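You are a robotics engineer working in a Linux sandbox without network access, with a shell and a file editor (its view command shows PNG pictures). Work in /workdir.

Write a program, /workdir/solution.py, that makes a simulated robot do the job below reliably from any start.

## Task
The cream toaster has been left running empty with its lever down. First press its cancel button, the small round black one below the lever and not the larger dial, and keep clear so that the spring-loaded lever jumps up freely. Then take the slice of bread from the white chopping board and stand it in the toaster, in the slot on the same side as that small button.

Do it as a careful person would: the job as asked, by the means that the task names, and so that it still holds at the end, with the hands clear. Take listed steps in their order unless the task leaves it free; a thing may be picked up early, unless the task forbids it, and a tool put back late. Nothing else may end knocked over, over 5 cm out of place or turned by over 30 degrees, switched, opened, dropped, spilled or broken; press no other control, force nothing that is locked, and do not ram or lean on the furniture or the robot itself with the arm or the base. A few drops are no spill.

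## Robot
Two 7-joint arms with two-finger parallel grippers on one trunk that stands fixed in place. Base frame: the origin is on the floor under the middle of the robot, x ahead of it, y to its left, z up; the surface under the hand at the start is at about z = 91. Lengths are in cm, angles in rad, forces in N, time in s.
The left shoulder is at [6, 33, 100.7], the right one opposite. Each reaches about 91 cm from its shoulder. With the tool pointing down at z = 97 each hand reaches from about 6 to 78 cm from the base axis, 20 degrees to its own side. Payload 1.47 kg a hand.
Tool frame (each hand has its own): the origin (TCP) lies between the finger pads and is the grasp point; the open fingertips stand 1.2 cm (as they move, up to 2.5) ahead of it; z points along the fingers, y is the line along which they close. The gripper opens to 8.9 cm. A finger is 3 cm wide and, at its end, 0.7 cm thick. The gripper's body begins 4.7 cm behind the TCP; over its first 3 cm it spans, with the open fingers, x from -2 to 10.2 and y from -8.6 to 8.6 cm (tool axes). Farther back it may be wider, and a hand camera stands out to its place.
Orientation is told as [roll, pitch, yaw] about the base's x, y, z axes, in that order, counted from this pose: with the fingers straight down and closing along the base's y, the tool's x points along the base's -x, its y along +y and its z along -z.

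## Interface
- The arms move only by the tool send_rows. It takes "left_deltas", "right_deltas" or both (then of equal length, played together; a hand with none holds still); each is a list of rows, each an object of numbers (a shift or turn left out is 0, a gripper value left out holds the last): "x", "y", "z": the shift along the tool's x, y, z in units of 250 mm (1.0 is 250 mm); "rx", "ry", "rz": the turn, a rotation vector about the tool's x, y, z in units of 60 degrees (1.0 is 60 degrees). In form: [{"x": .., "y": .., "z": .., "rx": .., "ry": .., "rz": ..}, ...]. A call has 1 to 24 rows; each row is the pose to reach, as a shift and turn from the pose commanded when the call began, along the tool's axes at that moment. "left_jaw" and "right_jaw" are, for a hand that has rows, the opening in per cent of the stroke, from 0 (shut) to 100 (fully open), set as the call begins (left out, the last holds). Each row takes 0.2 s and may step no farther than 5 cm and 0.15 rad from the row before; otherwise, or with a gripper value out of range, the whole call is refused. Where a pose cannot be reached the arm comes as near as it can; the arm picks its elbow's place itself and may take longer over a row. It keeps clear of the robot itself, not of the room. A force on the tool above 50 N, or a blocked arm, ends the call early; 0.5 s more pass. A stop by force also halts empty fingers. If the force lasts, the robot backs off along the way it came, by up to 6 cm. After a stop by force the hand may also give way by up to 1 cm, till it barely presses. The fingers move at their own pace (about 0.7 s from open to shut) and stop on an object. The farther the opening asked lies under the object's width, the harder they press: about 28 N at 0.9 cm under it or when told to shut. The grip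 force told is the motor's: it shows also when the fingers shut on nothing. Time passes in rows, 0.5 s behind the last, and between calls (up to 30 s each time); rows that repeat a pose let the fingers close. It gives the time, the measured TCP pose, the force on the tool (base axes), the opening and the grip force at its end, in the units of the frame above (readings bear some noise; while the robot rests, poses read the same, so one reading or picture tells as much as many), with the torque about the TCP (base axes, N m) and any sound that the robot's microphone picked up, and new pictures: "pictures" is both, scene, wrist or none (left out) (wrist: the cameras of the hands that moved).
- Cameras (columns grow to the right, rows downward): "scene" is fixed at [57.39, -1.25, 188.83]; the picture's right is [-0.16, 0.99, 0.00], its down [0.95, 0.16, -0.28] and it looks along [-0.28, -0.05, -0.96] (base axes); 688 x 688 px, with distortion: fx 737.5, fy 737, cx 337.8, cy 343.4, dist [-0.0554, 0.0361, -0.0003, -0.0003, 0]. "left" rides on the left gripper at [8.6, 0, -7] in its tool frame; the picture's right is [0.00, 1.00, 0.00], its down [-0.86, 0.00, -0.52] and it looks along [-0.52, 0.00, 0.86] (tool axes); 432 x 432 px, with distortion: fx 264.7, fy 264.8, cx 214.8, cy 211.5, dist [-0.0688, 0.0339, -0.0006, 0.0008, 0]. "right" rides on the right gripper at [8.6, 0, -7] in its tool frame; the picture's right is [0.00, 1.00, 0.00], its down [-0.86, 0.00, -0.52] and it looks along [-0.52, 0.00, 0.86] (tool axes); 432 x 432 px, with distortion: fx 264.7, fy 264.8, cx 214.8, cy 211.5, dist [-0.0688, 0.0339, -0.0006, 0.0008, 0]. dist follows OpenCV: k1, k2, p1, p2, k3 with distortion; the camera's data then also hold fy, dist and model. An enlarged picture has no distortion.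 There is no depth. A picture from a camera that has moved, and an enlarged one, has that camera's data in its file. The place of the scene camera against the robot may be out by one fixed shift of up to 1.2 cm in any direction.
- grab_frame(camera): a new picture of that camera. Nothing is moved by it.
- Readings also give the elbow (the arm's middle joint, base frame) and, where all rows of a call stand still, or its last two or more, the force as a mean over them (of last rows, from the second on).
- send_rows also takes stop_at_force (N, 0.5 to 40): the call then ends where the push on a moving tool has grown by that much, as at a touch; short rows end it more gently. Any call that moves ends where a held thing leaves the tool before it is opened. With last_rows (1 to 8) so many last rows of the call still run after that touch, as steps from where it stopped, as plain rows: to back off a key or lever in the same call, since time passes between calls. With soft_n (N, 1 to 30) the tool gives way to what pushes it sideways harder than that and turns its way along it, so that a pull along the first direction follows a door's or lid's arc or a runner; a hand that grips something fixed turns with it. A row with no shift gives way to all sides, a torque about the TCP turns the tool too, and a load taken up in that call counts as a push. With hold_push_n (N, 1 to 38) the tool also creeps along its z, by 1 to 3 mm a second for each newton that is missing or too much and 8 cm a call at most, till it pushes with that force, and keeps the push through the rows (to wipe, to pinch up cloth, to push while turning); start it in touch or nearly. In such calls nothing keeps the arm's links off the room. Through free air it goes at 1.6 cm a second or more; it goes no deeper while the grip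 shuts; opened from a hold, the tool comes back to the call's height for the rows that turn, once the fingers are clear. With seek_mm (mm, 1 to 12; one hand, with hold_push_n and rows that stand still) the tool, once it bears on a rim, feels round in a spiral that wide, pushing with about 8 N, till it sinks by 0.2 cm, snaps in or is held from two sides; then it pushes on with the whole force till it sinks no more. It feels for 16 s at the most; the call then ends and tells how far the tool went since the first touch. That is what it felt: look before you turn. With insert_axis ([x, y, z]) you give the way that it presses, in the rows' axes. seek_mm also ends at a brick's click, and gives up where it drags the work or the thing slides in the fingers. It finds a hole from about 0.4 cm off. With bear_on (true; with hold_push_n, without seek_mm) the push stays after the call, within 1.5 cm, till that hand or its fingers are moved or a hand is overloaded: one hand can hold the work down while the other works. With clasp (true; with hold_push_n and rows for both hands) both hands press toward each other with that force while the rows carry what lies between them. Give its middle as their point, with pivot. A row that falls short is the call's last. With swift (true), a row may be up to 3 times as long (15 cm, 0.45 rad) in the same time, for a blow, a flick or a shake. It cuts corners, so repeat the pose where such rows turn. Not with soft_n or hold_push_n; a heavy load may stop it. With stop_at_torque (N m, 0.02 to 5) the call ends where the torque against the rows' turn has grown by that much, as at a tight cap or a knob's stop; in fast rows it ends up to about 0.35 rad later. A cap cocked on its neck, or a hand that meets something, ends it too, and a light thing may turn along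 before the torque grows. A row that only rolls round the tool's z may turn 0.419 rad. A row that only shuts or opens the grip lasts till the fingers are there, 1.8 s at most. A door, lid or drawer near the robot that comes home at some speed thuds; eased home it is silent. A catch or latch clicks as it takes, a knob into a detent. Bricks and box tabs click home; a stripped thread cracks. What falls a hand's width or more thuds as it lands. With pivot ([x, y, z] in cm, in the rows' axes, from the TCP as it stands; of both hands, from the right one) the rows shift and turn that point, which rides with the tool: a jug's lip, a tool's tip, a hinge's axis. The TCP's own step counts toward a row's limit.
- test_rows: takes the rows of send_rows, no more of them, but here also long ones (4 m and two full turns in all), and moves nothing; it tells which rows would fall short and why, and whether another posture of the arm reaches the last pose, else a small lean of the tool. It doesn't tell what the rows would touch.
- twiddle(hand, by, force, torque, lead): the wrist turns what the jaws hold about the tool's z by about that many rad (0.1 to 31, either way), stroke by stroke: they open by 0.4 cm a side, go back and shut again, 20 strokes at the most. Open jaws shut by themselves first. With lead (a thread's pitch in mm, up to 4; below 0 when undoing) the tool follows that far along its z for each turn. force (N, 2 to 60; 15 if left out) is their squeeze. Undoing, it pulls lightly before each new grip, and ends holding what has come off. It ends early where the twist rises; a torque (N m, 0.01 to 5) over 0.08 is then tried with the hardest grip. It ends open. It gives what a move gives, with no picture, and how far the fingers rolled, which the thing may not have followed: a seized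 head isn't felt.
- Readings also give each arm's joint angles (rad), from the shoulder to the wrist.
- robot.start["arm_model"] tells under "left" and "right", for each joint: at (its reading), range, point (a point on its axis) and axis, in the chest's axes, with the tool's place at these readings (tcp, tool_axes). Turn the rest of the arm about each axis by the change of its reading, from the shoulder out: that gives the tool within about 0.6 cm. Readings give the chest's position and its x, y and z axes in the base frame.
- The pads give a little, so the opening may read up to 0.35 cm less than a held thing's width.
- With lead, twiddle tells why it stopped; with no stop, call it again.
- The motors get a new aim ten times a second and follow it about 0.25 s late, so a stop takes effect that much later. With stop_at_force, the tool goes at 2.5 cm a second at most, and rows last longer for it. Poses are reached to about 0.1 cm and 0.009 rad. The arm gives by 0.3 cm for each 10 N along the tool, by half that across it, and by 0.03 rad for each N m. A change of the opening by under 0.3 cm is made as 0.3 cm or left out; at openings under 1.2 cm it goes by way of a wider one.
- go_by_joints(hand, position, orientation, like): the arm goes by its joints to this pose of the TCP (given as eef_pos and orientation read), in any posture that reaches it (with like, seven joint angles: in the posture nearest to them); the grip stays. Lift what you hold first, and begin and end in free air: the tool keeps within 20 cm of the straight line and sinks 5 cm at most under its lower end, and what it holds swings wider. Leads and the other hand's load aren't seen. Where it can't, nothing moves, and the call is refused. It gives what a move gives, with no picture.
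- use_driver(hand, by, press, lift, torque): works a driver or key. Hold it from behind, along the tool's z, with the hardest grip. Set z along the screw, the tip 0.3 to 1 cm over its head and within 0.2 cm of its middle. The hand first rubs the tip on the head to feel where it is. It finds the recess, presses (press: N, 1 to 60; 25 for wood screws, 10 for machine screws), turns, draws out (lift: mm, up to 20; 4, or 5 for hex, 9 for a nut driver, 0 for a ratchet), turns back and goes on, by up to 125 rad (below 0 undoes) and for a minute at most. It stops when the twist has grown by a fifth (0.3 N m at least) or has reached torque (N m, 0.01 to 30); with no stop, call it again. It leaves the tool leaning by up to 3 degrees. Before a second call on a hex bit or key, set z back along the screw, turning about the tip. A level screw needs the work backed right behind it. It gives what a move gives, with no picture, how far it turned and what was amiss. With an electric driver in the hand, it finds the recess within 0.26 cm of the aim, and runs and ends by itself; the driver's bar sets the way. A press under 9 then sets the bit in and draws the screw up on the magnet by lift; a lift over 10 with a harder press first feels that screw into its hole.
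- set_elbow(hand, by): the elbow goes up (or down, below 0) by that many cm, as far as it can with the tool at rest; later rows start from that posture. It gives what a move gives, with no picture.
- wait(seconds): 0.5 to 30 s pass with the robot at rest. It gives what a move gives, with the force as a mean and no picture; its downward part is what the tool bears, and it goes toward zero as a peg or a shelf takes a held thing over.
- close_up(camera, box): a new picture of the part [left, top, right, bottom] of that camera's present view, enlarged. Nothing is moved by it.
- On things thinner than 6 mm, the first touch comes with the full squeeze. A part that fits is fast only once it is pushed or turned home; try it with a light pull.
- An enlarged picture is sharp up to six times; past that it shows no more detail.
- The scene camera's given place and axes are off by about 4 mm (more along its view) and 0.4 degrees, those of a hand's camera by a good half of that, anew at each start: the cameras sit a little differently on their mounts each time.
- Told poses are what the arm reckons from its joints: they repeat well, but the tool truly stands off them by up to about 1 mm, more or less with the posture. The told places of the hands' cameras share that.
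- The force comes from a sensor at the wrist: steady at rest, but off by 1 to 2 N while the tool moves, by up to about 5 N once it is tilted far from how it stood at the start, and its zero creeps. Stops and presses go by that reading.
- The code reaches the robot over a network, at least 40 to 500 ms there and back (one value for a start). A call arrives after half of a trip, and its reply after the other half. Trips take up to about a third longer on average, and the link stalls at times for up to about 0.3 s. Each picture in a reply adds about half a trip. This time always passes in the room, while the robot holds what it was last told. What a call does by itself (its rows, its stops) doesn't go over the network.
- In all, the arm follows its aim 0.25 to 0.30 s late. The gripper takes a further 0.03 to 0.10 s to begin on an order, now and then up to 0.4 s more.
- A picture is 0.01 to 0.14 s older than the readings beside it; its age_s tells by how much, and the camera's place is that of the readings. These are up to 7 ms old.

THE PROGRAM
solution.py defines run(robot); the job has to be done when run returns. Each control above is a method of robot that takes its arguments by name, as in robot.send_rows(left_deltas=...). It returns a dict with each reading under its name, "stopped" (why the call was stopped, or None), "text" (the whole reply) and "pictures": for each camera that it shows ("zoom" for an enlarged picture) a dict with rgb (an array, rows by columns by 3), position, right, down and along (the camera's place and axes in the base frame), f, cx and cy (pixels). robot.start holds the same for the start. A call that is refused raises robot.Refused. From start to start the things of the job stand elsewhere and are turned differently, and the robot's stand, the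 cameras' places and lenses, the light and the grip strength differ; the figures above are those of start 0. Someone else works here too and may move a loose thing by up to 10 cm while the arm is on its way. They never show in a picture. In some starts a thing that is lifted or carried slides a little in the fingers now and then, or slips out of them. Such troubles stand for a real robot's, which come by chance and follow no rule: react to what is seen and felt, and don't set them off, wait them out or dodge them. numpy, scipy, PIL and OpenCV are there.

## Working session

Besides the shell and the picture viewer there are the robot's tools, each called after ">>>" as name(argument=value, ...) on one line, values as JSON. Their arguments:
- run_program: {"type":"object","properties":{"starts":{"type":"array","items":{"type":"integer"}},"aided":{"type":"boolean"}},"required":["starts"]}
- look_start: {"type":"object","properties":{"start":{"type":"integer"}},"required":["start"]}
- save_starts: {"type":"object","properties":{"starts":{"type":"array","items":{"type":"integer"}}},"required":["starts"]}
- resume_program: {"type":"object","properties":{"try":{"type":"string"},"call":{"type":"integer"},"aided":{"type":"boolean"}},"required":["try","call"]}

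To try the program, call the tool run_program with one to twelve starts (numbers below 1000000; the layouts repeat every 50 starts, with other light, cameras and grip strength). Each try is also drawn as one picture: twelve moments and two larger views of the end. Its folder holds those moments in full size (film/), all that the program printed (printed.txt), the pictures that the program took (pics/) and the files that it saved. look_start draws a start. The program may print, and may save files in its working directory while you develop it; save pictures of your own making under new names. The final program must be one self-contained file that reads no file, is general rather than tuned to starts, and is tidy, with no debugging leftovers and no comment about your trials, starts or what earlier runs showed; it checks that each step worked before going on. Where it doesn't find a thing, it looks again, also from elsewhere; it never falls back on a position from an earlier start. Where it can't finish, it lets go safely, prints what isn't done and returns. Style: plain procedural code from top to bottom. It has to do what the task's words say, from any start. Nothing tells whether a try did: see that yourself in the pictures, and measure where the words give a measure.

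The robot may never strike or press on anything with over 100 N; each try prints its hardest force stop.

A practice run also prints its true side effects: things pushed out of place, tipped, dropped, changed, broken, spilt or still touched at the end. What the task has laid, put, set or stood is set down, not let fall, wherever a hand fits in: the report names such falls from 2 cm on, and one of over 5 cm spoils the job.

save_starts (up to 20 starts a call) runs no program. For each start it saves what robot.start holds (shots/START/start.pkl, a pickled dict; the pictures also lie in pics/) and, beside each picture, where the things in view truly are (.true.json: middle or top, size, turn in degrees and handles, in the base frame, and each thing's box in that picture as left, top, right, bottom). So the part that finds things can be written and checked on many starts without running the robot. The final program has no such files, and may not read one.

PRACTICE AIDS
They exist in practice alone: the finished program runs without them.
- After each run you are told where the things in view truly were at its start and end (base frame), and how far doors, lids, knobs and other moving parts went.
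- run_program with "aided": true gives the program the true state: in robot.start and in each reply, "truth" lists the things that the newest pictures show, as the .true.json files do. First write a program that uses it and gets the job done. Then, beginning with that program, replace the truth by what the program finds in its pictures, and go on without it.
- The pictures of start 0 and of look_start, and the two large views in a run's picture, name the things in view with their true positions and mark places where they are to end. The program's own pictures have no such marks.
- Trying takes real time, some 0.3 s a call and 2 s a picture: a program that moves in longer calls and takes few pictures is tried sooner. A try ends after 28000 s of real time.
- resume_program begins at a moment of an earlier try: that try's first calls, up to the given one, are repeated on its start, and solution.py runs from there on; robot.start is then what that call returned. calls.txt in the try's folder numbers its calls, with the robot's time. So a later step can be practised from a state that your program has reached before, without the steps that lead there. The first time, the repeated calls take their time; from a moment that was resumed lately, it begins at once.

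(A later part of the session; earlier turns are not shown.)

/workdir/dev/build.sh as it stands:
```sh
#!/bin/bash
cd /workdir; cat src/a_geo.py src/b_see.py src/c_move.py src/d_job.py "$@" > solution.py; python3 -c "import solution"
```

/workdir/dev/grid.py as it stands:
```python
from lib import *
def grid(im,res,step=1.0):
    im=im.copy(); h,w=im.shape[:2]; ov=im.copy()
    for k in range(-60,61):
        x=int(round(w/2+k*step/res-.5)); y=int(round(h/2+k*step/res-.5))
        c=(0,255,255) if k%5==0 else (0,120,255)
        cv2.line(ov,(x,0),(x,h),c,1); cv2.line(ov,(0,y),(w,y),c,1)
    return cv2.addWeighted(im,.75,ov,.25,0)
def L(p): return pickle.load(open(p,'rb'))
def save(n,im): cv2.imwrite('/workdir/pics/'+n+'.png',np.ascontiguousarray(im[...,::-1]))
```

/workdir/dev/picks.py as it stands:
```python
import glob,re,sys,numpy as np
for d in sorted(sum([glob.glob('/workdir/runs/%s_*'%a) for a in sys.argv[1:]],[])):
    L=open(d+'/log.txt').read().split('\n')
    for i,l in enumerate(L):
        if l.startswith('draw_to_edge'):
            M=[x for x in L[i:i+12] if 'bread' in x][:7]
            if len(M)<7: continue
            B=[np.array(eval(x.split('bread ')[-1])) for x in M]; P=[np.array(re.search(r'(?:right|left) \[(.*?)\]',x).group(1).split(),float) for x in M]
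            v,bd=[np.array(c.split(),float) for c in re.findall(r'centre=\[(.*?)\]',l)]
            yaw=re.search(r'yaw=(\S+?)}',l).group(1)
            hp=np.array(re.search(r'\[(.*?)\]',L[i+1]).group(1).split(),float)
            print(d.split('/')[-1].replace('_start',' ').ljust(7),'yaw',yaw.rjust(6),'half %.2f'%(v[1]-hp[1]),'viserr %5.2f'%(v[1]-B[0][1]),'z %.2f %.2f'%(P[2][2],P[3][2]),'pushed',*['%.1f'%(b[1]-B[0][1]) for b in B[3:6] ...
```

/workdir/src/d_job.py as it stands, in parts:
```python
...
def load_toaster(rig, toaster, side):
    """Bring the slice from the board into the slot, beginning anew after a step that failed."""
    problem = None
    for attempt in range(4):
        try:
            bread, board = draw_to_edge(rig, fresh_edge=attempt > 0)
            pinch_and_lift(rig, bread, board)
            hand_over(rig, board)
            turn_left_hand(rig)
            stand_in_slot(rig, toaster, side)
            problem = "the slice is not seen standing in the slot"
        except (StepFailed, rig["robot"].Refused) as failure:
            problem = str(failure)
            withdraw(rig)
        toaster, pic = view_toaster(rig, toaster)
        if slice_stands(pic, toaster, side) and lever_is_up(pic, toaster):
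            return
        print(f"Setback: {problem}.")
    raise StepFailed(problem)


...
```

>>> run_program(starts=[1,38,19,30,4,36,39,20,32,16,31,11], aided=true)

```text
start 1: the program ran to its end; ended at 209 s after 100 calls; force stops 0; side effects: none; picture: runs/037_start1/film.png
truly, at the start (base frame, cm): toaster cancel button middle [44.5, 18.0, 94.8], slid to -0.0 (shut 0.0, open 0.2); slice of bread middle [39.6, -18.5, 92.6]; left toaster slot top [58.2, 17.8, 95.5], turned 0.0 degrees; toaster browning dial middle [44.2, 12.0, 94.8], turned to 100.0 degrees (shut 0.0, open 250.0); toaster middle [58.2, 15.0, 100.5], turned -90.0 degrees; toaster lever middle [55.1, 15.0, 96.1], slid to 7.52 (shut 0.0, open 7.6); chopping board middle [49.5, -18.5, 91.4], turned 87.0 degrees
truly, at the end (base frame, cm): toaster cancel button middle [44.5, 18.0, 94.8], slid to -0.0 (shut 0.0, open 0.2); slice of bread middle [56.8, 17.4, 108.0]; toaster lever middle [55.1, 15.0, 103.6], slid to -0.0 (shut 0.0, open 7.6); toaster browning dial middle [44.2, 12.0, 94.8], turned to 100.0 degrees (shut 0.0, open 250.0); toaster middle [58.2, 15.0, 100.5], turned -90.0 degrees; chopping board middle [49.5, -18.5, 91.4], turned 87.0 degrees
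truly, parts that move: toaster cancel button slides from 0 (shut) to 2 (open) mm: -0 at the start, -0 to 0.8 on the way, -0 at the end; toaster browning dial turns from 0 (shut) to 250 (open) degrees: 100 at the start, 100 to 100 on the way, 100 at the end; toaster lever slides from 0 (shut) to 76 (open) mm: 75.2 at the start, -0 to 75.2 on the way, -0 at the end
fault: lift1
Setback: injected.
Done: the lever is up and the slice stands in the slot on the cancel button's side.

start 38: the program ran to its end; ended at 211 s after 100 calls; force stops 0; side effects: none; picture: runs/037_start38/film.png
truly, at the start (base frame, cm): toaster cancel button middle [44.5, 23.0, 94.8], slid to -0.0 (shut 0.0, open 0.2); slice of bread middle [32.5, -13.5, 92.6]; chopping board middle [42.4, -13.5, 91.4], turned 87.0 degrees; toaster browning dial middle [44.2, 17.0, 94.8], turned to 100.0 degrees (shut 0.0, open 250.0); toaster middle [58.2, 20.0, 100.5], turned -90.0 degrees; toaster lever middle [55.1, 20.0, 96.1], slid to 7.52 (shut 0.0, open 7.6)
truly, at the end (base frame, cm): toaster cancel button middle [44.5, 23.0, 94.8], slid to -0.0 (shut 0.0, open 0.2); slice of bread middle [57.2, 23.4, 107.9]; left toaster slot top [58.2, 22.8, 103.0], turned 0.0 degrees; toaster lever middle [55.1, 20.0, 103.6], slid to -0.0 (shut 0.0, open 7.6); toaster browning dial middle [44.2, 17.0, 94.8], turned to 100.0 degrees (shut 0.0, open 250.0); toaster middle [58.2, 20.0, 100.5], turned -90.0 degrees; chopping board middle [42.4, -13.5, 91.4], turned 87.0 degrees
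truly, parts that move: toaster cancel button slides from 0 (shut) to 2 (open) mm: -0 at the start, -0 to 1.4 on the way, -0 at the end; toaster browning dial turns from 0 (shut) to 250 (open) degrees: 100 at the start, 100 to 100 on the way, 100 at the end; toaster lever slides from 0 (shut) to 76 (open) mm: 75.2 at the start, -0 to 75.2 on the way, -0 at the end
fault: lift1
Setback: injected.
Done: the lever is up and the slice stands in the slot on the cancel button's side.

start 19: the program ran to its end; ended at 190 s after 100 calls; force stops 0; side effects: none; picture: runs/037_start19/film.png
truly, at the start (base frame, cm): toaster cancel button middle [49.5, 13.0, 94.8], slid to -0.0 (shut 0.0, open 0.2); slice of bread middle [52.6, -17.4, 92.6]; toaster browning dial middle [49.2, 7.0, 94.8], turned to 100.0 degrees (shut 0.0, open 250.0); toaster middle [63.2, 10.0, 100.5], turned -90.0 degrees; toaster lever middle [60.1, 10.0, 96.1], slid to 7.52 (shut 0.0, open 7.6); chopping board middle [62.5, -17.4, 91.4], turned 87.0 degrees
truly, at the end (base frame, cm): toaster cancel button middle [49.5, 13.0, 94.8], slid to -0.0 (shut 0.0, open 0.2); slice of bread middle [61.3, 12.9, 108.0]; left toaster slot top [63.2, 12.8, 103.0], turned 0.0 degrees; toaster lever middle [60.1, 10.0, 103.6], slid to -0.0 (shut 0.0, open 7.6); toaster browning dial middle [49.1, 7.0, 94.8], turned to 100.0 degrees (shut 0.0, open 250.0); toaster middle [63.2, 10.0, 100.5], turned -90.0 degrees
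truly, parts that move: toaster cancel button slides from 0 (shut) to 2 (open) mm: -0 at the start, -0 to 1.4 on the way, -0 at the end; toaster browning dial turns from 0 (shut) to 250 (open) degrees: 100 at the start, 100 to 100 on the way, 100 at the end; toaster lever slides from 0 (shut) to 76 (open) mm: 75.2 at the start, -0 to 75.2 on the way, -0 at the end
fault: lift1
Setback: injected.
Done: the lever is up and the slice stands in the slot on the cancel button's side.

start 30: the program ran to its end; ended at 253 s after 134 calls; force stops 0; side effects: none; picture: runs/037_start30/film.png
truly, at the start (base frame, cm): toaster cancel button middle [44.5, 13.0, 94.8], slid to -0.0 (shut 0.0, open 0.2); slice of bread middle [51.4, -23.5, 92.6]; left toaster slot top [58.2, 12.8, 95.5], turned 0.0 degrees; toaster browning dial middle [44.2, 7.0, 94.8], turned to 100.0 degrees (shut 0.0, open 250.0); toaster lever middle [55.1, 10.0, 96.1], slid to 7.52 (shut 0.0, open 7.6); toaster middle [58.2, 10.0, 100.5], turned -90.0 degrees; chopping board middle [61.3, -23.5, 91.4], turned 87.0 degrees
truly, at the end (base frame, cm): toaster cancel button middle [44.5, 13.0, 94.8], slid to -0.0 (shut 0.0, open 0.2); slice of bread middle [56.7, 13.2, 107.8]; toaster lever middle [55.1, 10.0, 103.6], slid to -0.0 (shut 0.0, open 7.6); toaster browning dial middle [44.2, 7.0, 94.8], turned to 100.0 degrees (shut 0.0, open 250.0); toaster middle [58.2, 10.0, 100.5], turned -90.0 degrees; chopping board middle [61.3, -23.5, 91.4], turned 87.0 degrees
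truly, parts that move: toaster cancel button slides from 0 (shut) to 2 (open) mm: -0 at the start, -0 to 0.5 on the way, -0 at the end; toaster browning dial turns from 0 (shut) to 250 (open) degrees: 100 at the start, 100 to 100 on the way, 100 at the end; toaster lever slides from 0 (shut) to 76 (open) mm: 75.2 at the start, -0 to 75.2 on the way, -0 at the end
fault: fail_dipped
FAULT after enter_slot
Setback: injected.
Done: the lever is up and the slice stands in the slot on the cancel button's side.

start 4: the program ran to its end; ended at 305 s after 173 calls; force stops 0; side effects: none; picture: runs/037_start4/film.png
truly, at the start (base frame, cm): toaster cancel button middle [44.5, 18.0, 94.8], slid to -0.0 (shut 0.0, open 0.2); slice of bread middle [42.3, -18.5, 92.6]; left toaster slot top [58.2, 17.8, 95.5], turned 0.0 degrees; chopping board middle [52.2, -18.5, 91.4], turned 87.0 degrees; toaster browning dial middle [44.2, 12.0, 94.8], turned to 100.0 degrees (shut 0.0, open 250.0); toaster middle [58.2, 15.0, 100.5], turned -90.0 degrees; toaster lever middle [55.1, 15.0, 96.1], slid to 7.52 (shut 0.0, open 7.6)
truly, at the end (base frame, cm): toaster cancel button middle [44.5, 18.0, 94.8], slid to -0.0 (shut 0.0, open 0.2); slice of bread middle [57.9, 18.4, 108.0]; left toaster slot top [58.2, 17.8, 103.0], turned 0.0 degrees; toaster lever middle [55.1, 15.0, 103.6], slid to -0.0 (shut 0.0, open 7.6); toaster browning dial middle [44.2, 12.0, 94.8], turned to 100.0 degrees (shut 0.0, open 250.0); toaster middle [58.2, 15.0, 100.5], turned -90.0 degrees; chopping board middle [52.2, -18.5, 91.4], turned 87.0 degrees
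truly, parts that move: toaster cancel button slides from 0 (shut) to 2 (open) mm: -0 at the start, -0 to 1.6 on the way, -0 at the end; toaster browning dial turns from 0 (shut) to 250 (open) degrees: 100 at the start, 100 to 100 on the way, 100 at the end; toaster lever slides from 0 (shut) to 76 (open) mm: 75.2 at the start, -0 to 75.2 on the way, -0 at the end
fault: lift2
Setback: the right hand got no hold of the slice.
Setback: injected.
Setback: injected.
Done: the lever is up and the slice stands in the slot on the cancel button's side.

start 36: the program ran to its end; ended at 241 s after 139 calls; force stops 0; side effects: none; picture: runs/037_start36/film.png
truly, at the start (base frame, cm): toaster cancel button middle [49.5, 18.0, 94.8], slid to -0.0 (shut 0.0, open 0.2); slice of bread middle [52.6, -23.5, 92.6]; left toaster slot top [63.2, 17.8, 95.5], turned 0.0 degrees; toaster browning dial middle [49.2, 12.0, 94.8], turned to 100.0 degrees (shut 0.0, open 250.0); toaster middle [63.2, 15.0, 100.5], turned -90.0 degrees; toaster lever middle [60.1, 15.0, 96.1], slid to 7.52 (shut 0.0, open 7.6)
truly, at the end (base frame, cm): toaster cancel button middle [49.5, 18.0, 94.8], slid to -0.0 (shut 0.0, open 0.2); slice of bread middle [61.8, 17.0, 108.5]; left toaster slot top [63.2, 17.8, 103.0], turned 0.0 degrees; toaster lever middle [60.1, 15.0, 103.6], slid to -0.0 (shut 0.0, open 7.6); toaster browning dial middle [49.2, 12.0, 94.8], turned to 100.0 degrees (shut 0.0, open 250.0); toaster middle [63.2, 15.0, 100.5], turned -90.0 degrees; chopping board middle [62.5, -23.5, 91.4], turned 87.0 degrees
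truly, parts that move: toaster cancel button slides from 0 (shut) to 2 (open) mm: -0 at the start, -0 to 1.5 on the way, -0 at the end; toaster browning dial turns from 0 (shut) to 250 (open) degrees: 100 at the start, 100 to 100 on the way, 100 at the end; toaster lever slides from 0 (shut) to 76 (open) mm: 75.2 at the start, -0 to 75.2 on the way, -0 at the end
fault: lift2
Setback: injected.
Setback: injected.
Done: the lever is up and the slice stands in the slot on the cancel button's side.

start 39: the program ran to its end; ended at 286 s after 143 calls; force stops 0; side effects: none; picture: runs/037_start39/film.png
truly, at the start (base frame, cm): toaster cancel button middle [44.5, 18.0, 94.8], slid to -0.0 (shut 0.0, open 0.2); slice of bread middle [37.3, -18.5, 92.6]; left toaster slot top [58.2, 17.8, 95.5], turned 0.0 degrees; toaster browning dial middle [44.2, 12.0, 94.8], turned to 100.0 degrees (shut 0.0, open 250.0); chopping board middle [47.2, -18.5, 91.4], turned 87.0 degrees; toaster middle [58.2, 15.0, 100.5], turned -90.0 degrees; toaster lever middle [55.1, 15.0, 96.1], slid to 7.52 (shut 0.0, open 7.6)
truly, at the end (base frame, cm): toaster cancel button middle [44.5, 18.0, 94.8], slid to -0.0 (shut 0.0, open 0.2); slice of bread middle [57.5, 17.0, 108.5]; toaster lever middle [55.1, 15.0, 103.6], slid to -0.0 (shut 0.0, open 7.6); toaster browning dial middle [44.2, 12.0, 94.8], turned to 100.0 degrees (shut 0.0, open 250.0); toaster middle [58.2, 15.0, 100.5], turned -90.0 degrees; chopping board middle [47.2, -18.5, 91.4], turned 87.0 degrees
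truly, parts that move: toaster cancel button slides from 0 (shut) to 2 (open) mm: -0 at the start, -0 to 1.7 on the way, -0 at the end; toaster browning dial turns from 0 (shut) to 250 (open) degrees: 100 at the start, 100 to 100 on the way, 100 at the end; toaster lever slides from 0 (shut) to 76 (open) mm: 75.2 at the start, -0 to 75.2 on the way, -0 at the end; island chest top drawer slides from 0 (shut) to 440 (open) mm: 0 at the start, 0 to 0 on the way, 0 at the end
fault: lift2d
Setback: injected.
Setback: injected.
Done: the lever is up and the slice stands in the slot on the cancel button's side.

start 20: the program ran to its end; ended at 300 s after 161 calls; force stops 0; side effects: none; picture: runs/037_start20/film.png
truly, at the start (base frame, cm): toaster cancel button middle [49.5, 18.0, 94.8], slid to -0.0 (shut 0.0, open 0.2); slice of bread middle [39.9, -18.5, 92.6]; left toaster slot top [63.2, 17.8, 95.5], turned 0.0 degrees; toaster browning dial middle [49.2, 12.0, 94.8], turned to 100.0 degrees (shut 0.0, open 250.0); chopping board middle [49.8, -18.5, 91.4], turned 87.0 degrees; toaster lever middle [60.1, 15.0, 96.1], slid to 7.52 (shut 0.0, open 7.6); toaster middle [63.2, 15.0, 100.5], turned -90.0 degrees
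truly, at the end (base frame, cm): toaster cancel button middle [49.5, 18.0, 94.8], slid to -0.0 (shut 0.0, open 0.2); slice of bread middle [40.7, -27.2, 92.5]; left toaster slot top [63.2, 17.8, 103.0], turned 0.0 degrees; toaster lever middle [60.1, 15.0, 103.6], slid to -0.0 (shut 0.0, open 7.6); toaster browning dial middle [49.2, 12.0, 94.8], turned to 100.0 degrees (shut 0.0, open 250.0); toaster middle [63.2, 15.0, 100.5], turned -90.0 degrees; chopping board middle [49.8, -18.5, 91.4], turned 87.0 degrees
truly, parts that move: toaster cancel button slides from 0 (shut) to 2 (open) mm: -0 at the start, -0 to 1.7 on the way, -0 at the end; toaster browning dial turns from 0 (shut) to 250 (open) degrees: 100 at the start, 100 to 100 on the way, 100 at the end; toaster lever slides from 0 (shut) to 76 (open) mm: 75.2 at the start, -0 to 75.2 on the way, -0 at the end
fault: lift3
Setback: injected.
Setback: the right hand got no hold of the slice.
Setback: injected.
Setback: injected.
Not done: the slice does not stand in the toaster, as injected.

start 32: the program ran to its end; ended at 338 s after 178 calls; force stops 0; side effects: none; picture: runs/037_start32/film.png
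truly, at the start (base frame, cm): toaster cancel button middle [44.5, 13.0, 94.8], slid to -0.0 (shut 0.0, open 0.2); slice of bread middle [47.6, -29.5, 92.6]; left toaster slot top [58.2, 12.8, 95.5], turned 0.0 degrees; toaster browning dial middle [44.2, 7.0, 94.8], turned to 100.0 degrees (shut 0.0, open 250.0); toaster middle [58.2, 10.0, 100.5], turned -90.0 degrees; toaster lever middle [55.1, 10.0, 96.1], slid to 7.52 (shut 0.0, open 7.6); chopping board middle [57.5, -29.5, 91.4], turned 87.0 degrees
truly, at the end (base frame, cm): toaster cancel button middle [44.5, 13.0, 94.8], slid to -0.0 (shut 0.0, open 0.2); slice of bread middle [57.7, 13.3, 107.9]; toaster lever middle [55.1, 10.0, 103.6], slid to -0.0 (shut 0.0, open 7.6); toaster browning dial middle [44.2, 7.0, 94.8], turned to 100.0 degrees (shut 0.0, open 250.0); toaster middle [58.2, 10.0, 100.5], turned -90.0 degrees; chopping board middle [57.5, -29.5, 91.4], turned 87.0 degrees
truly, parts that move: toaster cancel button slides from 0 (shut) to 2 (open) mm: -0 at the start, -0 to 1.3 on the way, -0 at the end; toaster browning dial turns from 0 (shut) to 250 (open) degrees: 100 at the start, 100 to 100 on the way, 100 at the end; toaster lever slides from 0 (shut) to 76 (open) mm: 75.2 at the start, -0 to 75.2 on the way, -0 at the end
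fault: lift3
Setback: injected.
Setback: injected.
Setback: injected.
Done: the lever is up and the slice stands in the slot on the cancel button's side.

start 16: the program ran to its end; ended at 172 s after 102 calls; force stops 0; side effects: none; picture: runs/037_start16/film.png
truly, at the start (base frame, cm): toaster cancel button middle [44.5, 13.0, 94.8], slid to -0.0 (shut 0.0, open 0.2); slice of bread middle [34.9, -23.5, 92.6]; left toaster slot top [58.2, 12.8, 95.5], turned 0.0 degrees; chopping board middle [44.8, -23.5, 91.4], turned 87.0 degrees; toaster browning dial middle [44.2, 7.0, 94.8], turned to 100.0 degrees (shut 0.0, open 250.0); toaster middle [58.2, 10.0, 100.5], turned -90.0 degrees; toaster lever middle [55.1, 10.0, 96.1], slid to 7.52 (shut 0.0, open 7.6)
truly, at the end (base frame, cm): toaster cancel button middle [44.5, 13.0, 94.8], slid to -0.0 (shut 0.0, open 0.2); slice of bread middle [56.9, 12.4, 107.9]; toaster lever middle [55.1, 10.0, 103.6], slid to -0.0 (shut 0.0, open 7.6); toaster browning dial middle [44.2, 7.0, 94.8], turned to 100.0 degrees (shut 0.0, open 250.0); toaster middle [58.2, 10.0, 100.5], turned -90.0 degrees; chopping board middle [44.8, -23.5, 91.4], turned 87.0 degrees
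truly, parts that move: toaster cancel button slides from 0 (shut) to 2 (open) mm: -0 at the start, -0 to 1.7 on the way, -0 at the end; toaster browning dial turns from 0 (shut) to 250 (open) degrees: 100 at the start, 100 to 100 on the way, 100 at the end; toaster lever slides from 0 (shut) to 76 (open) mm: 75.2 at the start, -0 to 75.2 on the way, -0 at the end
fault: lift1d
Setback: injected.
Done: the lever is up and the slice stands in the slot on the cancel button's side.

start 31: the program ran to its end; ended at 302 s after 178 calls; force stops 0; side effects: none; picture: runs/037_start31/film.png
truly, at the start (base frame, cm): toaster cancel button middle [44.5, 13.0, 94.8], slid to -0.0 (shut 0.0, open 0.2); slice of bread middle [53.3, -23.5, 92.6]; left toaster slot top [58.2, 12.8, 95.5], turned 0.0 degrees; toaster browning dial middle [44.2, 7.0, 94.8], turned to 100.0 degrees (shut 0.0, open 250.0); toaster middle [58.2, 10.0, 100.5], turned -90.0 degrees; toaster lever middle [55.1, 10.0, 96.1], slid to 7.52 (shut 0.0, open 7.6); chopping board middle [63.2, -23.5, 91.4], turned 87.0 degrees
truly, at the end (base frame, cm): toaster cancel button middle [44.5, 13.0, 94.8], slid to -0.0 (shut 0.0, open 0.2); slice of bread middle [57.9, 13.3, 107.9]; toaster lever middle [55.1, 10.0, 103.6], slid to -0.0 (shut 0.0, open 7.6); toaster browning dial middle [44.2, 7.0, 94.8], turned to 100.0 degrees (shut 0.0, open 250.0); toaster middle [58.2, 10.0, 100.5], turned -90.0 degrees; chopping board middle [63.2, -23.5, 91.4], turned 87.0 degrees
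truly, parts that move: toaster cancel button slides from 0 (shut) to 2 (open) mm: -0 at the start, -0 to 0.6 on the way, -0 at the end; toaster browning dial turns from 0 (shut) to 250 (open) degrees: 100 at the start, 100 to 100 on the way, 100 at the end; toaster lever slides from 0 (shut) to 76 (open) mm: 75.2 at the start, -0 to 75.2 on the way, -0 at the end
fault: lift3
Setback: injected.
Setback: injected.
Setback: injected.
Done: the lever is up and the slice stands in the slot on the cancel button's side.

start 11: the program ran to its end; ended at 222 s after 123 calls; force stops 0; side effects: none; picture: runs/037_start11/film.png
truly, at the start (base frame, cm): toaster cancel button middle [49.5, 18.0, 94.8], slid to -0.0 (shut 0.0, open 0.2); slice of bread middle [52.6, -14.2, 92.6]; toaster browning dial middle [49.2, 12.0, 94.8], turned to 100.0 degrees (shut 0.0, open 250.0); toaster lever middle [60.1, 15.0, 96.1], slid to 7.52 (shut 0.0, open 7.6); chopping board middle [62.5, -14.2, 91.4], turned 87.0 degrees; toaster middle [63.2, 15.0, 100.5], turned -90.0 degrees
truly, at the end (base frame, cm): toaster cancel button middle [49.5, 18.0, 94.8], slid to -0.0 (shut 0.0, open 0.2); slice of bread middle [62.6, 17.3, 107.9]; left toaster slot top [63.2, 17.8, 103.0], turned 0.0 degrees; toaster lever middle [60.1, 15.0, 103.6], slid to -0.0 (shut 0.0, open 7.6); toaster browning dial middle [49.2, 12.0, 94.8], turned to 100.0 degrees (shut 0.0, open 250.0); toaster middle [63.2, 15.0, 100.5], turned -90.0 degrees
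truly, parts that move: toaster cancel button slides from 0 (shut) to 2 (open) mm: -0 at the start, -0 to 1.4 on the way, -0 at the end; toaster browning dial turns from 0 (shut) to 250 (open) degrees: 100 at the start, 100 to 100 on the way, 100 at the end; toaster lever slides from 0 (shut) to 76 (open) mm: 75.2 at the start, -0 to 75.2 on the way, -0 at the end
fault: fail_passed
FAULT after hand_over
Setback: injected.
Done: the lever is up and the slice stands in the slot on the cancel button's side.
```

```bash
cd /workdir; python3 dev/picks.py 037; grep -h -B8 -A1 "^set_jaw.*right.* w\(0\|1\.0\).* g0\.[0-4]" runs/037_start4/log.txt runs/037_start20/log.txt | cut -c1-170 | head -60; grep -c "" runs/037_start11/log.txt; grep -h "slide_slice\|enter_slot" runs/037_start11/log.txt | cut -c1-80;  cat dev/sheet.py | head -20
```

```text
037 1   yaw   0.28 half 4.81 viserr  0.00 z 94.21 94.22 pushed 0.5 0.8 0.8 depth  0.62 w1.47 g0.5 w1.03 g0.6 w0.99 g1.0 
037 1   yaw  -2.85 half 5.69 viserr  0.16 z 94.19 94.22 pushed 0.8 1.2 1.1 depth -0.13 w1.45 g0.2 w0.69 g2.1 w0.64 g1.4 
037 11  yaw  -0.36 half 4.90 viserr -0.04 z 94.19 94.20 pushed 0.5 0.8 0.8 depth  0.88 w1.45 g0.3 w0.95 g0.9 w0.95 g0.3 
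037 11  yaw  -3.05 half 5.66 viserr  0.12 z 94.19 94.21 pushed 0.9 1.3 1.3 depth -0.21 w1.48 g0.4 w1.0 g1.1 w1.0 g1.1 
037 16  yaw  -0.06 half 4.87 viserr -0.11 z 94.20 94.21 pushed 0.4 0.8 0.8 depth  0.90 w1.48 g0.9 w0.96 g1.4 w0.96 g0.5 
037 16  yaw  -2.66 half 5.73 viserr -0.01 z 94.21 94.22 pushed 0.8 1.2 1.2 depth -0.25 w1.48 g0.2 w1.04 g1.6 w1.04 g0.7 
037 19  yaw  -0.25 half 4.98 viserr -0.04 z 94.11 94.11 pushed 0.4 0.8 0.8 depth  0.88 w1.44 g0.1 w0.92 g1.3 w0.92 g1.0 
037 19  yaw  -2.74 half 5.70 viserr  0.13 z 94.11 94.10 pushed 0.9 1.2 1.2 depth -0.10 w1.48 g0.7 w1.04 g1.3 w1.0 g0.6 
037 20  yaw  -0.29 half 4.94 viserr  0.04 z 94.20 94.21 pushed 0.5 0.8 0.8 depth  0.88 w1.48 g0.2 w1.0 g1.4 w1.0 g0.9 
037 20  yaw  -1.23 half 5.71 viserr  0.12 z 94.19 94.23 pushed 0.8 1.2 1.2 depth  5.85 w1.48 g0.1 w1.04 g0.4 w2.63 g0.1 
037 20  yaw  -3.53 half 4.97 viserr -0.03 z 94.21 94.20 pushed 0.4 0.7 0.7 depth  0.87 w1.41 g0.3 w1.04 g0.7 w1.04 g0.7 
037 20  yaw   1.37 half 5.65 viserr -0.03 z 94.19 94.19 pushed 0.9 1.3 1.3 depth -0.94 w1.44 g0.1 w0.96 g1.3 w0.93 g0.0 
037 30  yaw  -0.10 half 4.92 viserr -0.08 z 94.18 94.19 pushed 0.4 0.8 0.7 depth  0.93 w1.5 g0.1 w0.82 g2.0 w0.82 g1.2 
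037 30  yaw  -3.83 half 5.66 viserr  0.06 z 94.17 94.20 pushed 0.8 1.2 1.2 depth -0.13 w1.5 g0.3 w0.82 g1.8 w0.75 g1.4 
037 31  yaw  -0.05 half 4.79 viserr -0.06 z 94.16 94.20 pushed 0.5 0.9 0.9 depth  1.00 w1.47 g0.2 w0.8 g1.8 w0.8 g0.5 
037 31  yaw  -3.75 half 5.69 viserr  0.21 z 94.18 94.20 pushed 1.0 1.4 1.4 depth -0.07 w1.47 g0.3 w0.88 g1.9 w0.84 g1.0 
037 31  yaw  -0.78 half 4.87 viserr -0.07 z 94.16 94.18 pushed 0.4 0.8 0.8 depth  0.94 w1.47 g0.5 w0.92 g1.1 w0.92 g0.4 
037 31  yaw  -3.01 half 5.62 viserr -0.10 z 94.18 94.18 pushed 1.0 1.3 1.3 depth -0.24 w1.47 g0.0 w0.8 g1.3 w0.8 g1.5 
037 32  yaw   0.13 half 4.83 viserr -0.02 z 93.93 94.17 pushed 0.3 0.7 0.7 depth  0.95 w1.48 g0.3 w0.97 g0.8 w0.97 g1.3 
037 32  yaw  -0.80 half 5.59 viserr  0.06 z 93.95 94.15 pushed 0.8 1.1 1.1 depth  0.03 w1.48 g0.6 w0.97 g1.5 w0.97 g0.8 
037 32  yaw  -1.42 half 4.90 viserr -0.01 z 93.90 94.15 pushed 0.3 0.6 0.6 depth  1.16 w1.44 g0.4 w0.97 g1.4 w0.97 g1.1 
037 32  yaw  -3.45 half 5.57 viserr -0.15 z 93.88 94.13 pushed 0.6 1.0 1.0 depth -0.08 w1.44 g0.6 w0.97 g1.6 w0.97 g0.8 
037 36  yaw   0.01 half 4.99 viserr -0.01 z 93.94 94.11 pushed 0.3 0.6 0.6 depth  1.14 w1.49 g0.1 w0.81 g1.7 w0.78 g1.8 
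037 36  yaw   0.84 half 5.79 viserr  0.15 z 93.86 94.21 pushed 0.7 1.0 1.0 depth  0.10 w1.49 g0.1 w0.84 g1.9 w0.81 g1.6 
037 36  yaw  -2.83 half 5.08 viserr  0.05 z 93.95 94.13 pushed 0.2 0.5 0.5 depth  1.17 w1.4 g0.5 w0.87 g1.7 w0.87 g0.9 
037 38  yaw  -0.63 half 4.80 viserr -0.09 z 94.16 94.21 pushed 0.5 0.9 0.9 depth  0.99 w1.44 g0.3 w0.79 g1.3 w0.76 g1.4 
037 38  yaw   0.34 half 5.59 viserr  0.08 z 94.19 94.19 pushed 0.9 1.3 1.3 depth -0.11 w1.48 g0.2 w0.85 g1.6 w0.79 g1.6 
037 39  yaw  -0.67 half 4.88 viserr -0.12 z 94.22 94.23 pushed 0.4 0.7 0.7 depth  0.87 w1.49 g0.0 w1.0 g1.2 w1.0 g1.1 
037 39  yaw  -2.81 half 5.73 viserr  0.09 z 94.24 94.25 pushed 0.8 1.2 1.2 depth -0.07 w1.4 g0.1 w0.59 g2.7 w0.57 g1.9 
037 39  yaw   0.07 half 4.89 viserr -0.07 z 94.23 94.25 pushed 0.4 0.7 0.7 depth  0.93 w1.49 g0.5 w1.05 g0.9 w1.0 g0.8 
037 4   yaw  -0.70 half 4.84 viserr -0.11 z 94.19 94.21 pushed 0.5 0.8 0.8 depth  5.86 w1.49 g0.2 w1.05 g0.2 w2.6 g0.0 
037 4   yaw  -3.30 half 5.65 viserr -0.03 z 94.20 94.23 pushed 0.7 1.2 1.1 depth -0.06 w1.4 g0.1 w0.65 g2.8 w0.59 g1.4 
037 4   yaw  -2.13 half 4.89 viserr -0.10 z 94.20 94.20 pushed 0.5 0.8 0.8 depth  0.92 w1.43 g0.4 w0.96 g1.0 w0.93 g1.3 
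037 4   yaw  -3.81 half 5.65 viserr -0.16 z 94.21 94.20 pushed 0.9 1.3 1.3 depth -0.52 w1.49 g0.2 w0.96 g1.2 w0.96 g0.8 
hook_point -> [ 42.8  -32.15  93.2 ]
draw_to_edge -> ({centre=[ 41.86 -27.31  93.2 ] yaw=-0.70}, {centre=[ 52.23 -18.7   91.9 ] yaw=-3.53})
hook_point -> [ 42.56 -32.15  93.2 ]
move -> True t43 right [ 42.37 -35.01  98.47] err [-0.02 -0.03  0.  ] F[-0.1, -0.4, 0.7] w2.57 g0.1  bread [41.7, -27.2, 92.5]
move -> True t46 right [ 42.37 -34.1   94.67] err [-0.06  0.08  0.  ] F[-0.3, -0.1, 0.4] w2.57 g0.1  bread [41.7, -27.2, 92.6]
move -> False t48 right [ 42.46 -34.14  94.19] err [0.03 0.04 0.27] F[-0.1, -0.2, 1.6] w2.57 g0.1 stopped in row 7 (right hand): the force on the to bread [41.7, -27.2, 9
move -> True t50 right [ 42.57 -32.25  94.21] err [0.02 0.03 0.02] F[-0.1, -0.5, 0.4] w2.57 g0.0  bread [41.8, -26.7, 92.6]
set_jaw -> None t51 right [ 42.57 -32.27  94.21] F[-0.2, -0.4, 0.3] w1.49 g0.2  bread [41.8, -26.4, 92.6]
set_jaw -> None t53 right [ 42.57 -32.27  94.21] F[-0.2, -0.5, 0.2] w1.05 g0.2  bread [41.8, -26.4, 92.6]
set_jaw -> None t54 right [ 42.57 -32.26  94.23] F[-0.1, -0.1, 1.1] w2.6 g0.0  bread [41.8, -26.4, 92.6]
--
hook_point -> [ 41.1 -32.1  93.2]
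draw_to_edge -> ({centre=[ 40.22 -26.38  93.2 ] yaw=-1.23}, {centre=[ 50.05 -18.46  91.9 ] yaw=-3.08})
hook_point -> [ 40.91 -32.09  93.2 ]
move -> True t123 right [ 40.8  -34.88  98.46] err [ 0.04  0.04 -0.01] F[1.1, -0.3, 0.2] w2.59 g0.0  bread [39.9, -26.5, 92.6]
move -> True t126 right [ 40.73 -34.11  94.65] err [-0.07  0.01 -0.02] F[1.0, -0.5, 0.3] w2.59 g0.1  bread [39.9, -26.5, 92.6]
move -> False t128 right [ 40.83 -34.1   94.19] err [0.03 0.02 0.27] F[1.5, -0.8, 0.9] w2.55 g0.1 stopped in row 8 (right hand): the force on the to bread [39.9, -26.5, 9
move -> True t130 right [ 40.89 -32.25  94.23] err [-0.01 -0.03  0.04] F[1.1, -0.5, -0.3] w2.59 g0.0  bread [39.9, -25.7, 92.6]
set_jaw -> None t132 right [ 40.89 -32.26  94.23] F[1.2, -0.6, -0.2] w1.48 g0.1  bread [39.8, -25.3, 92.6]
set_jaw -> None t133 right [ 40.9  -32.26  94.23] F[1.2, -0.5, -0.3] w1.04 g0.4  bread [39.8, -25.3, 92.6]
set_jaw -> None t135 right [ 40.9  -32.25  94.24] F[1.1, -0.4, 0.1] w2.63 g0.1  bread [39.8, -25.3, 92.6]
196
slide_slice -> None
slide_slice -> None
slide_slice -> None
enter_slot -> ([ 63.77  17.12 117.  ], R)
import sys,glob; sys.path.insert(0,'/workdir/dev')
from grid import *
d=sys.argv[1] if len(sys.argv)>1 and sys.argv[1]!='-' else sorted(glob.glob('/workdir/runs/*'))[-1]
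pat=sys.argv[2] if len(sys.argv)>2 else 's*.pkl'
n=int(sys.argv[3]) if len(sys.argv)>3 else 5
S=int(sys.argv[4]) if len(sys.argv)>4 else 340
ims=[]
for f in sorted(glob.glob(d+'/'+pat)):
    im=L(f)['pic']['rgb'] if f.endswith('pkl') else cv2.imread(f)[...,::-1]
    im=cv2.resize(np.ascontiguousarray(im),(S,S),interpolation=cv2.INTER_AREA); cv2.putText(im,f.split('/')[-1][:-4],(4,18),0,0.55,(0,255,0),2); ims.append(im)
while len(ims)%n: ims.append(ims[0]*0)
save('a',np.vstack([np.hstack(ims[i:i+n]) for i in range(0,len(ims),n)])); print(d,len(ims))
```

```bash
cd /workdir; sed -i 's/    for attempt in range(4):/    for attempt in range(6):/' src/d_job.py; dev/build.sh; rm -f log.txt; python3 -m pyflakes solution.py 2>&1 | head; awk '{ if (length($0) > 125) print FILENAME": "FNR": "length($0) }' solution.py; grep -n "open(\|pickle\|truth\|debug" solution.py; wc -l solution.py; cp solution.py dev/final_v1.py; md5sum solution.py
```

```text
python3.13: No module named pyflakes
747 solution.py
1796dc4b1fcdbbe50de37411bb3bbe95  solution.py
```

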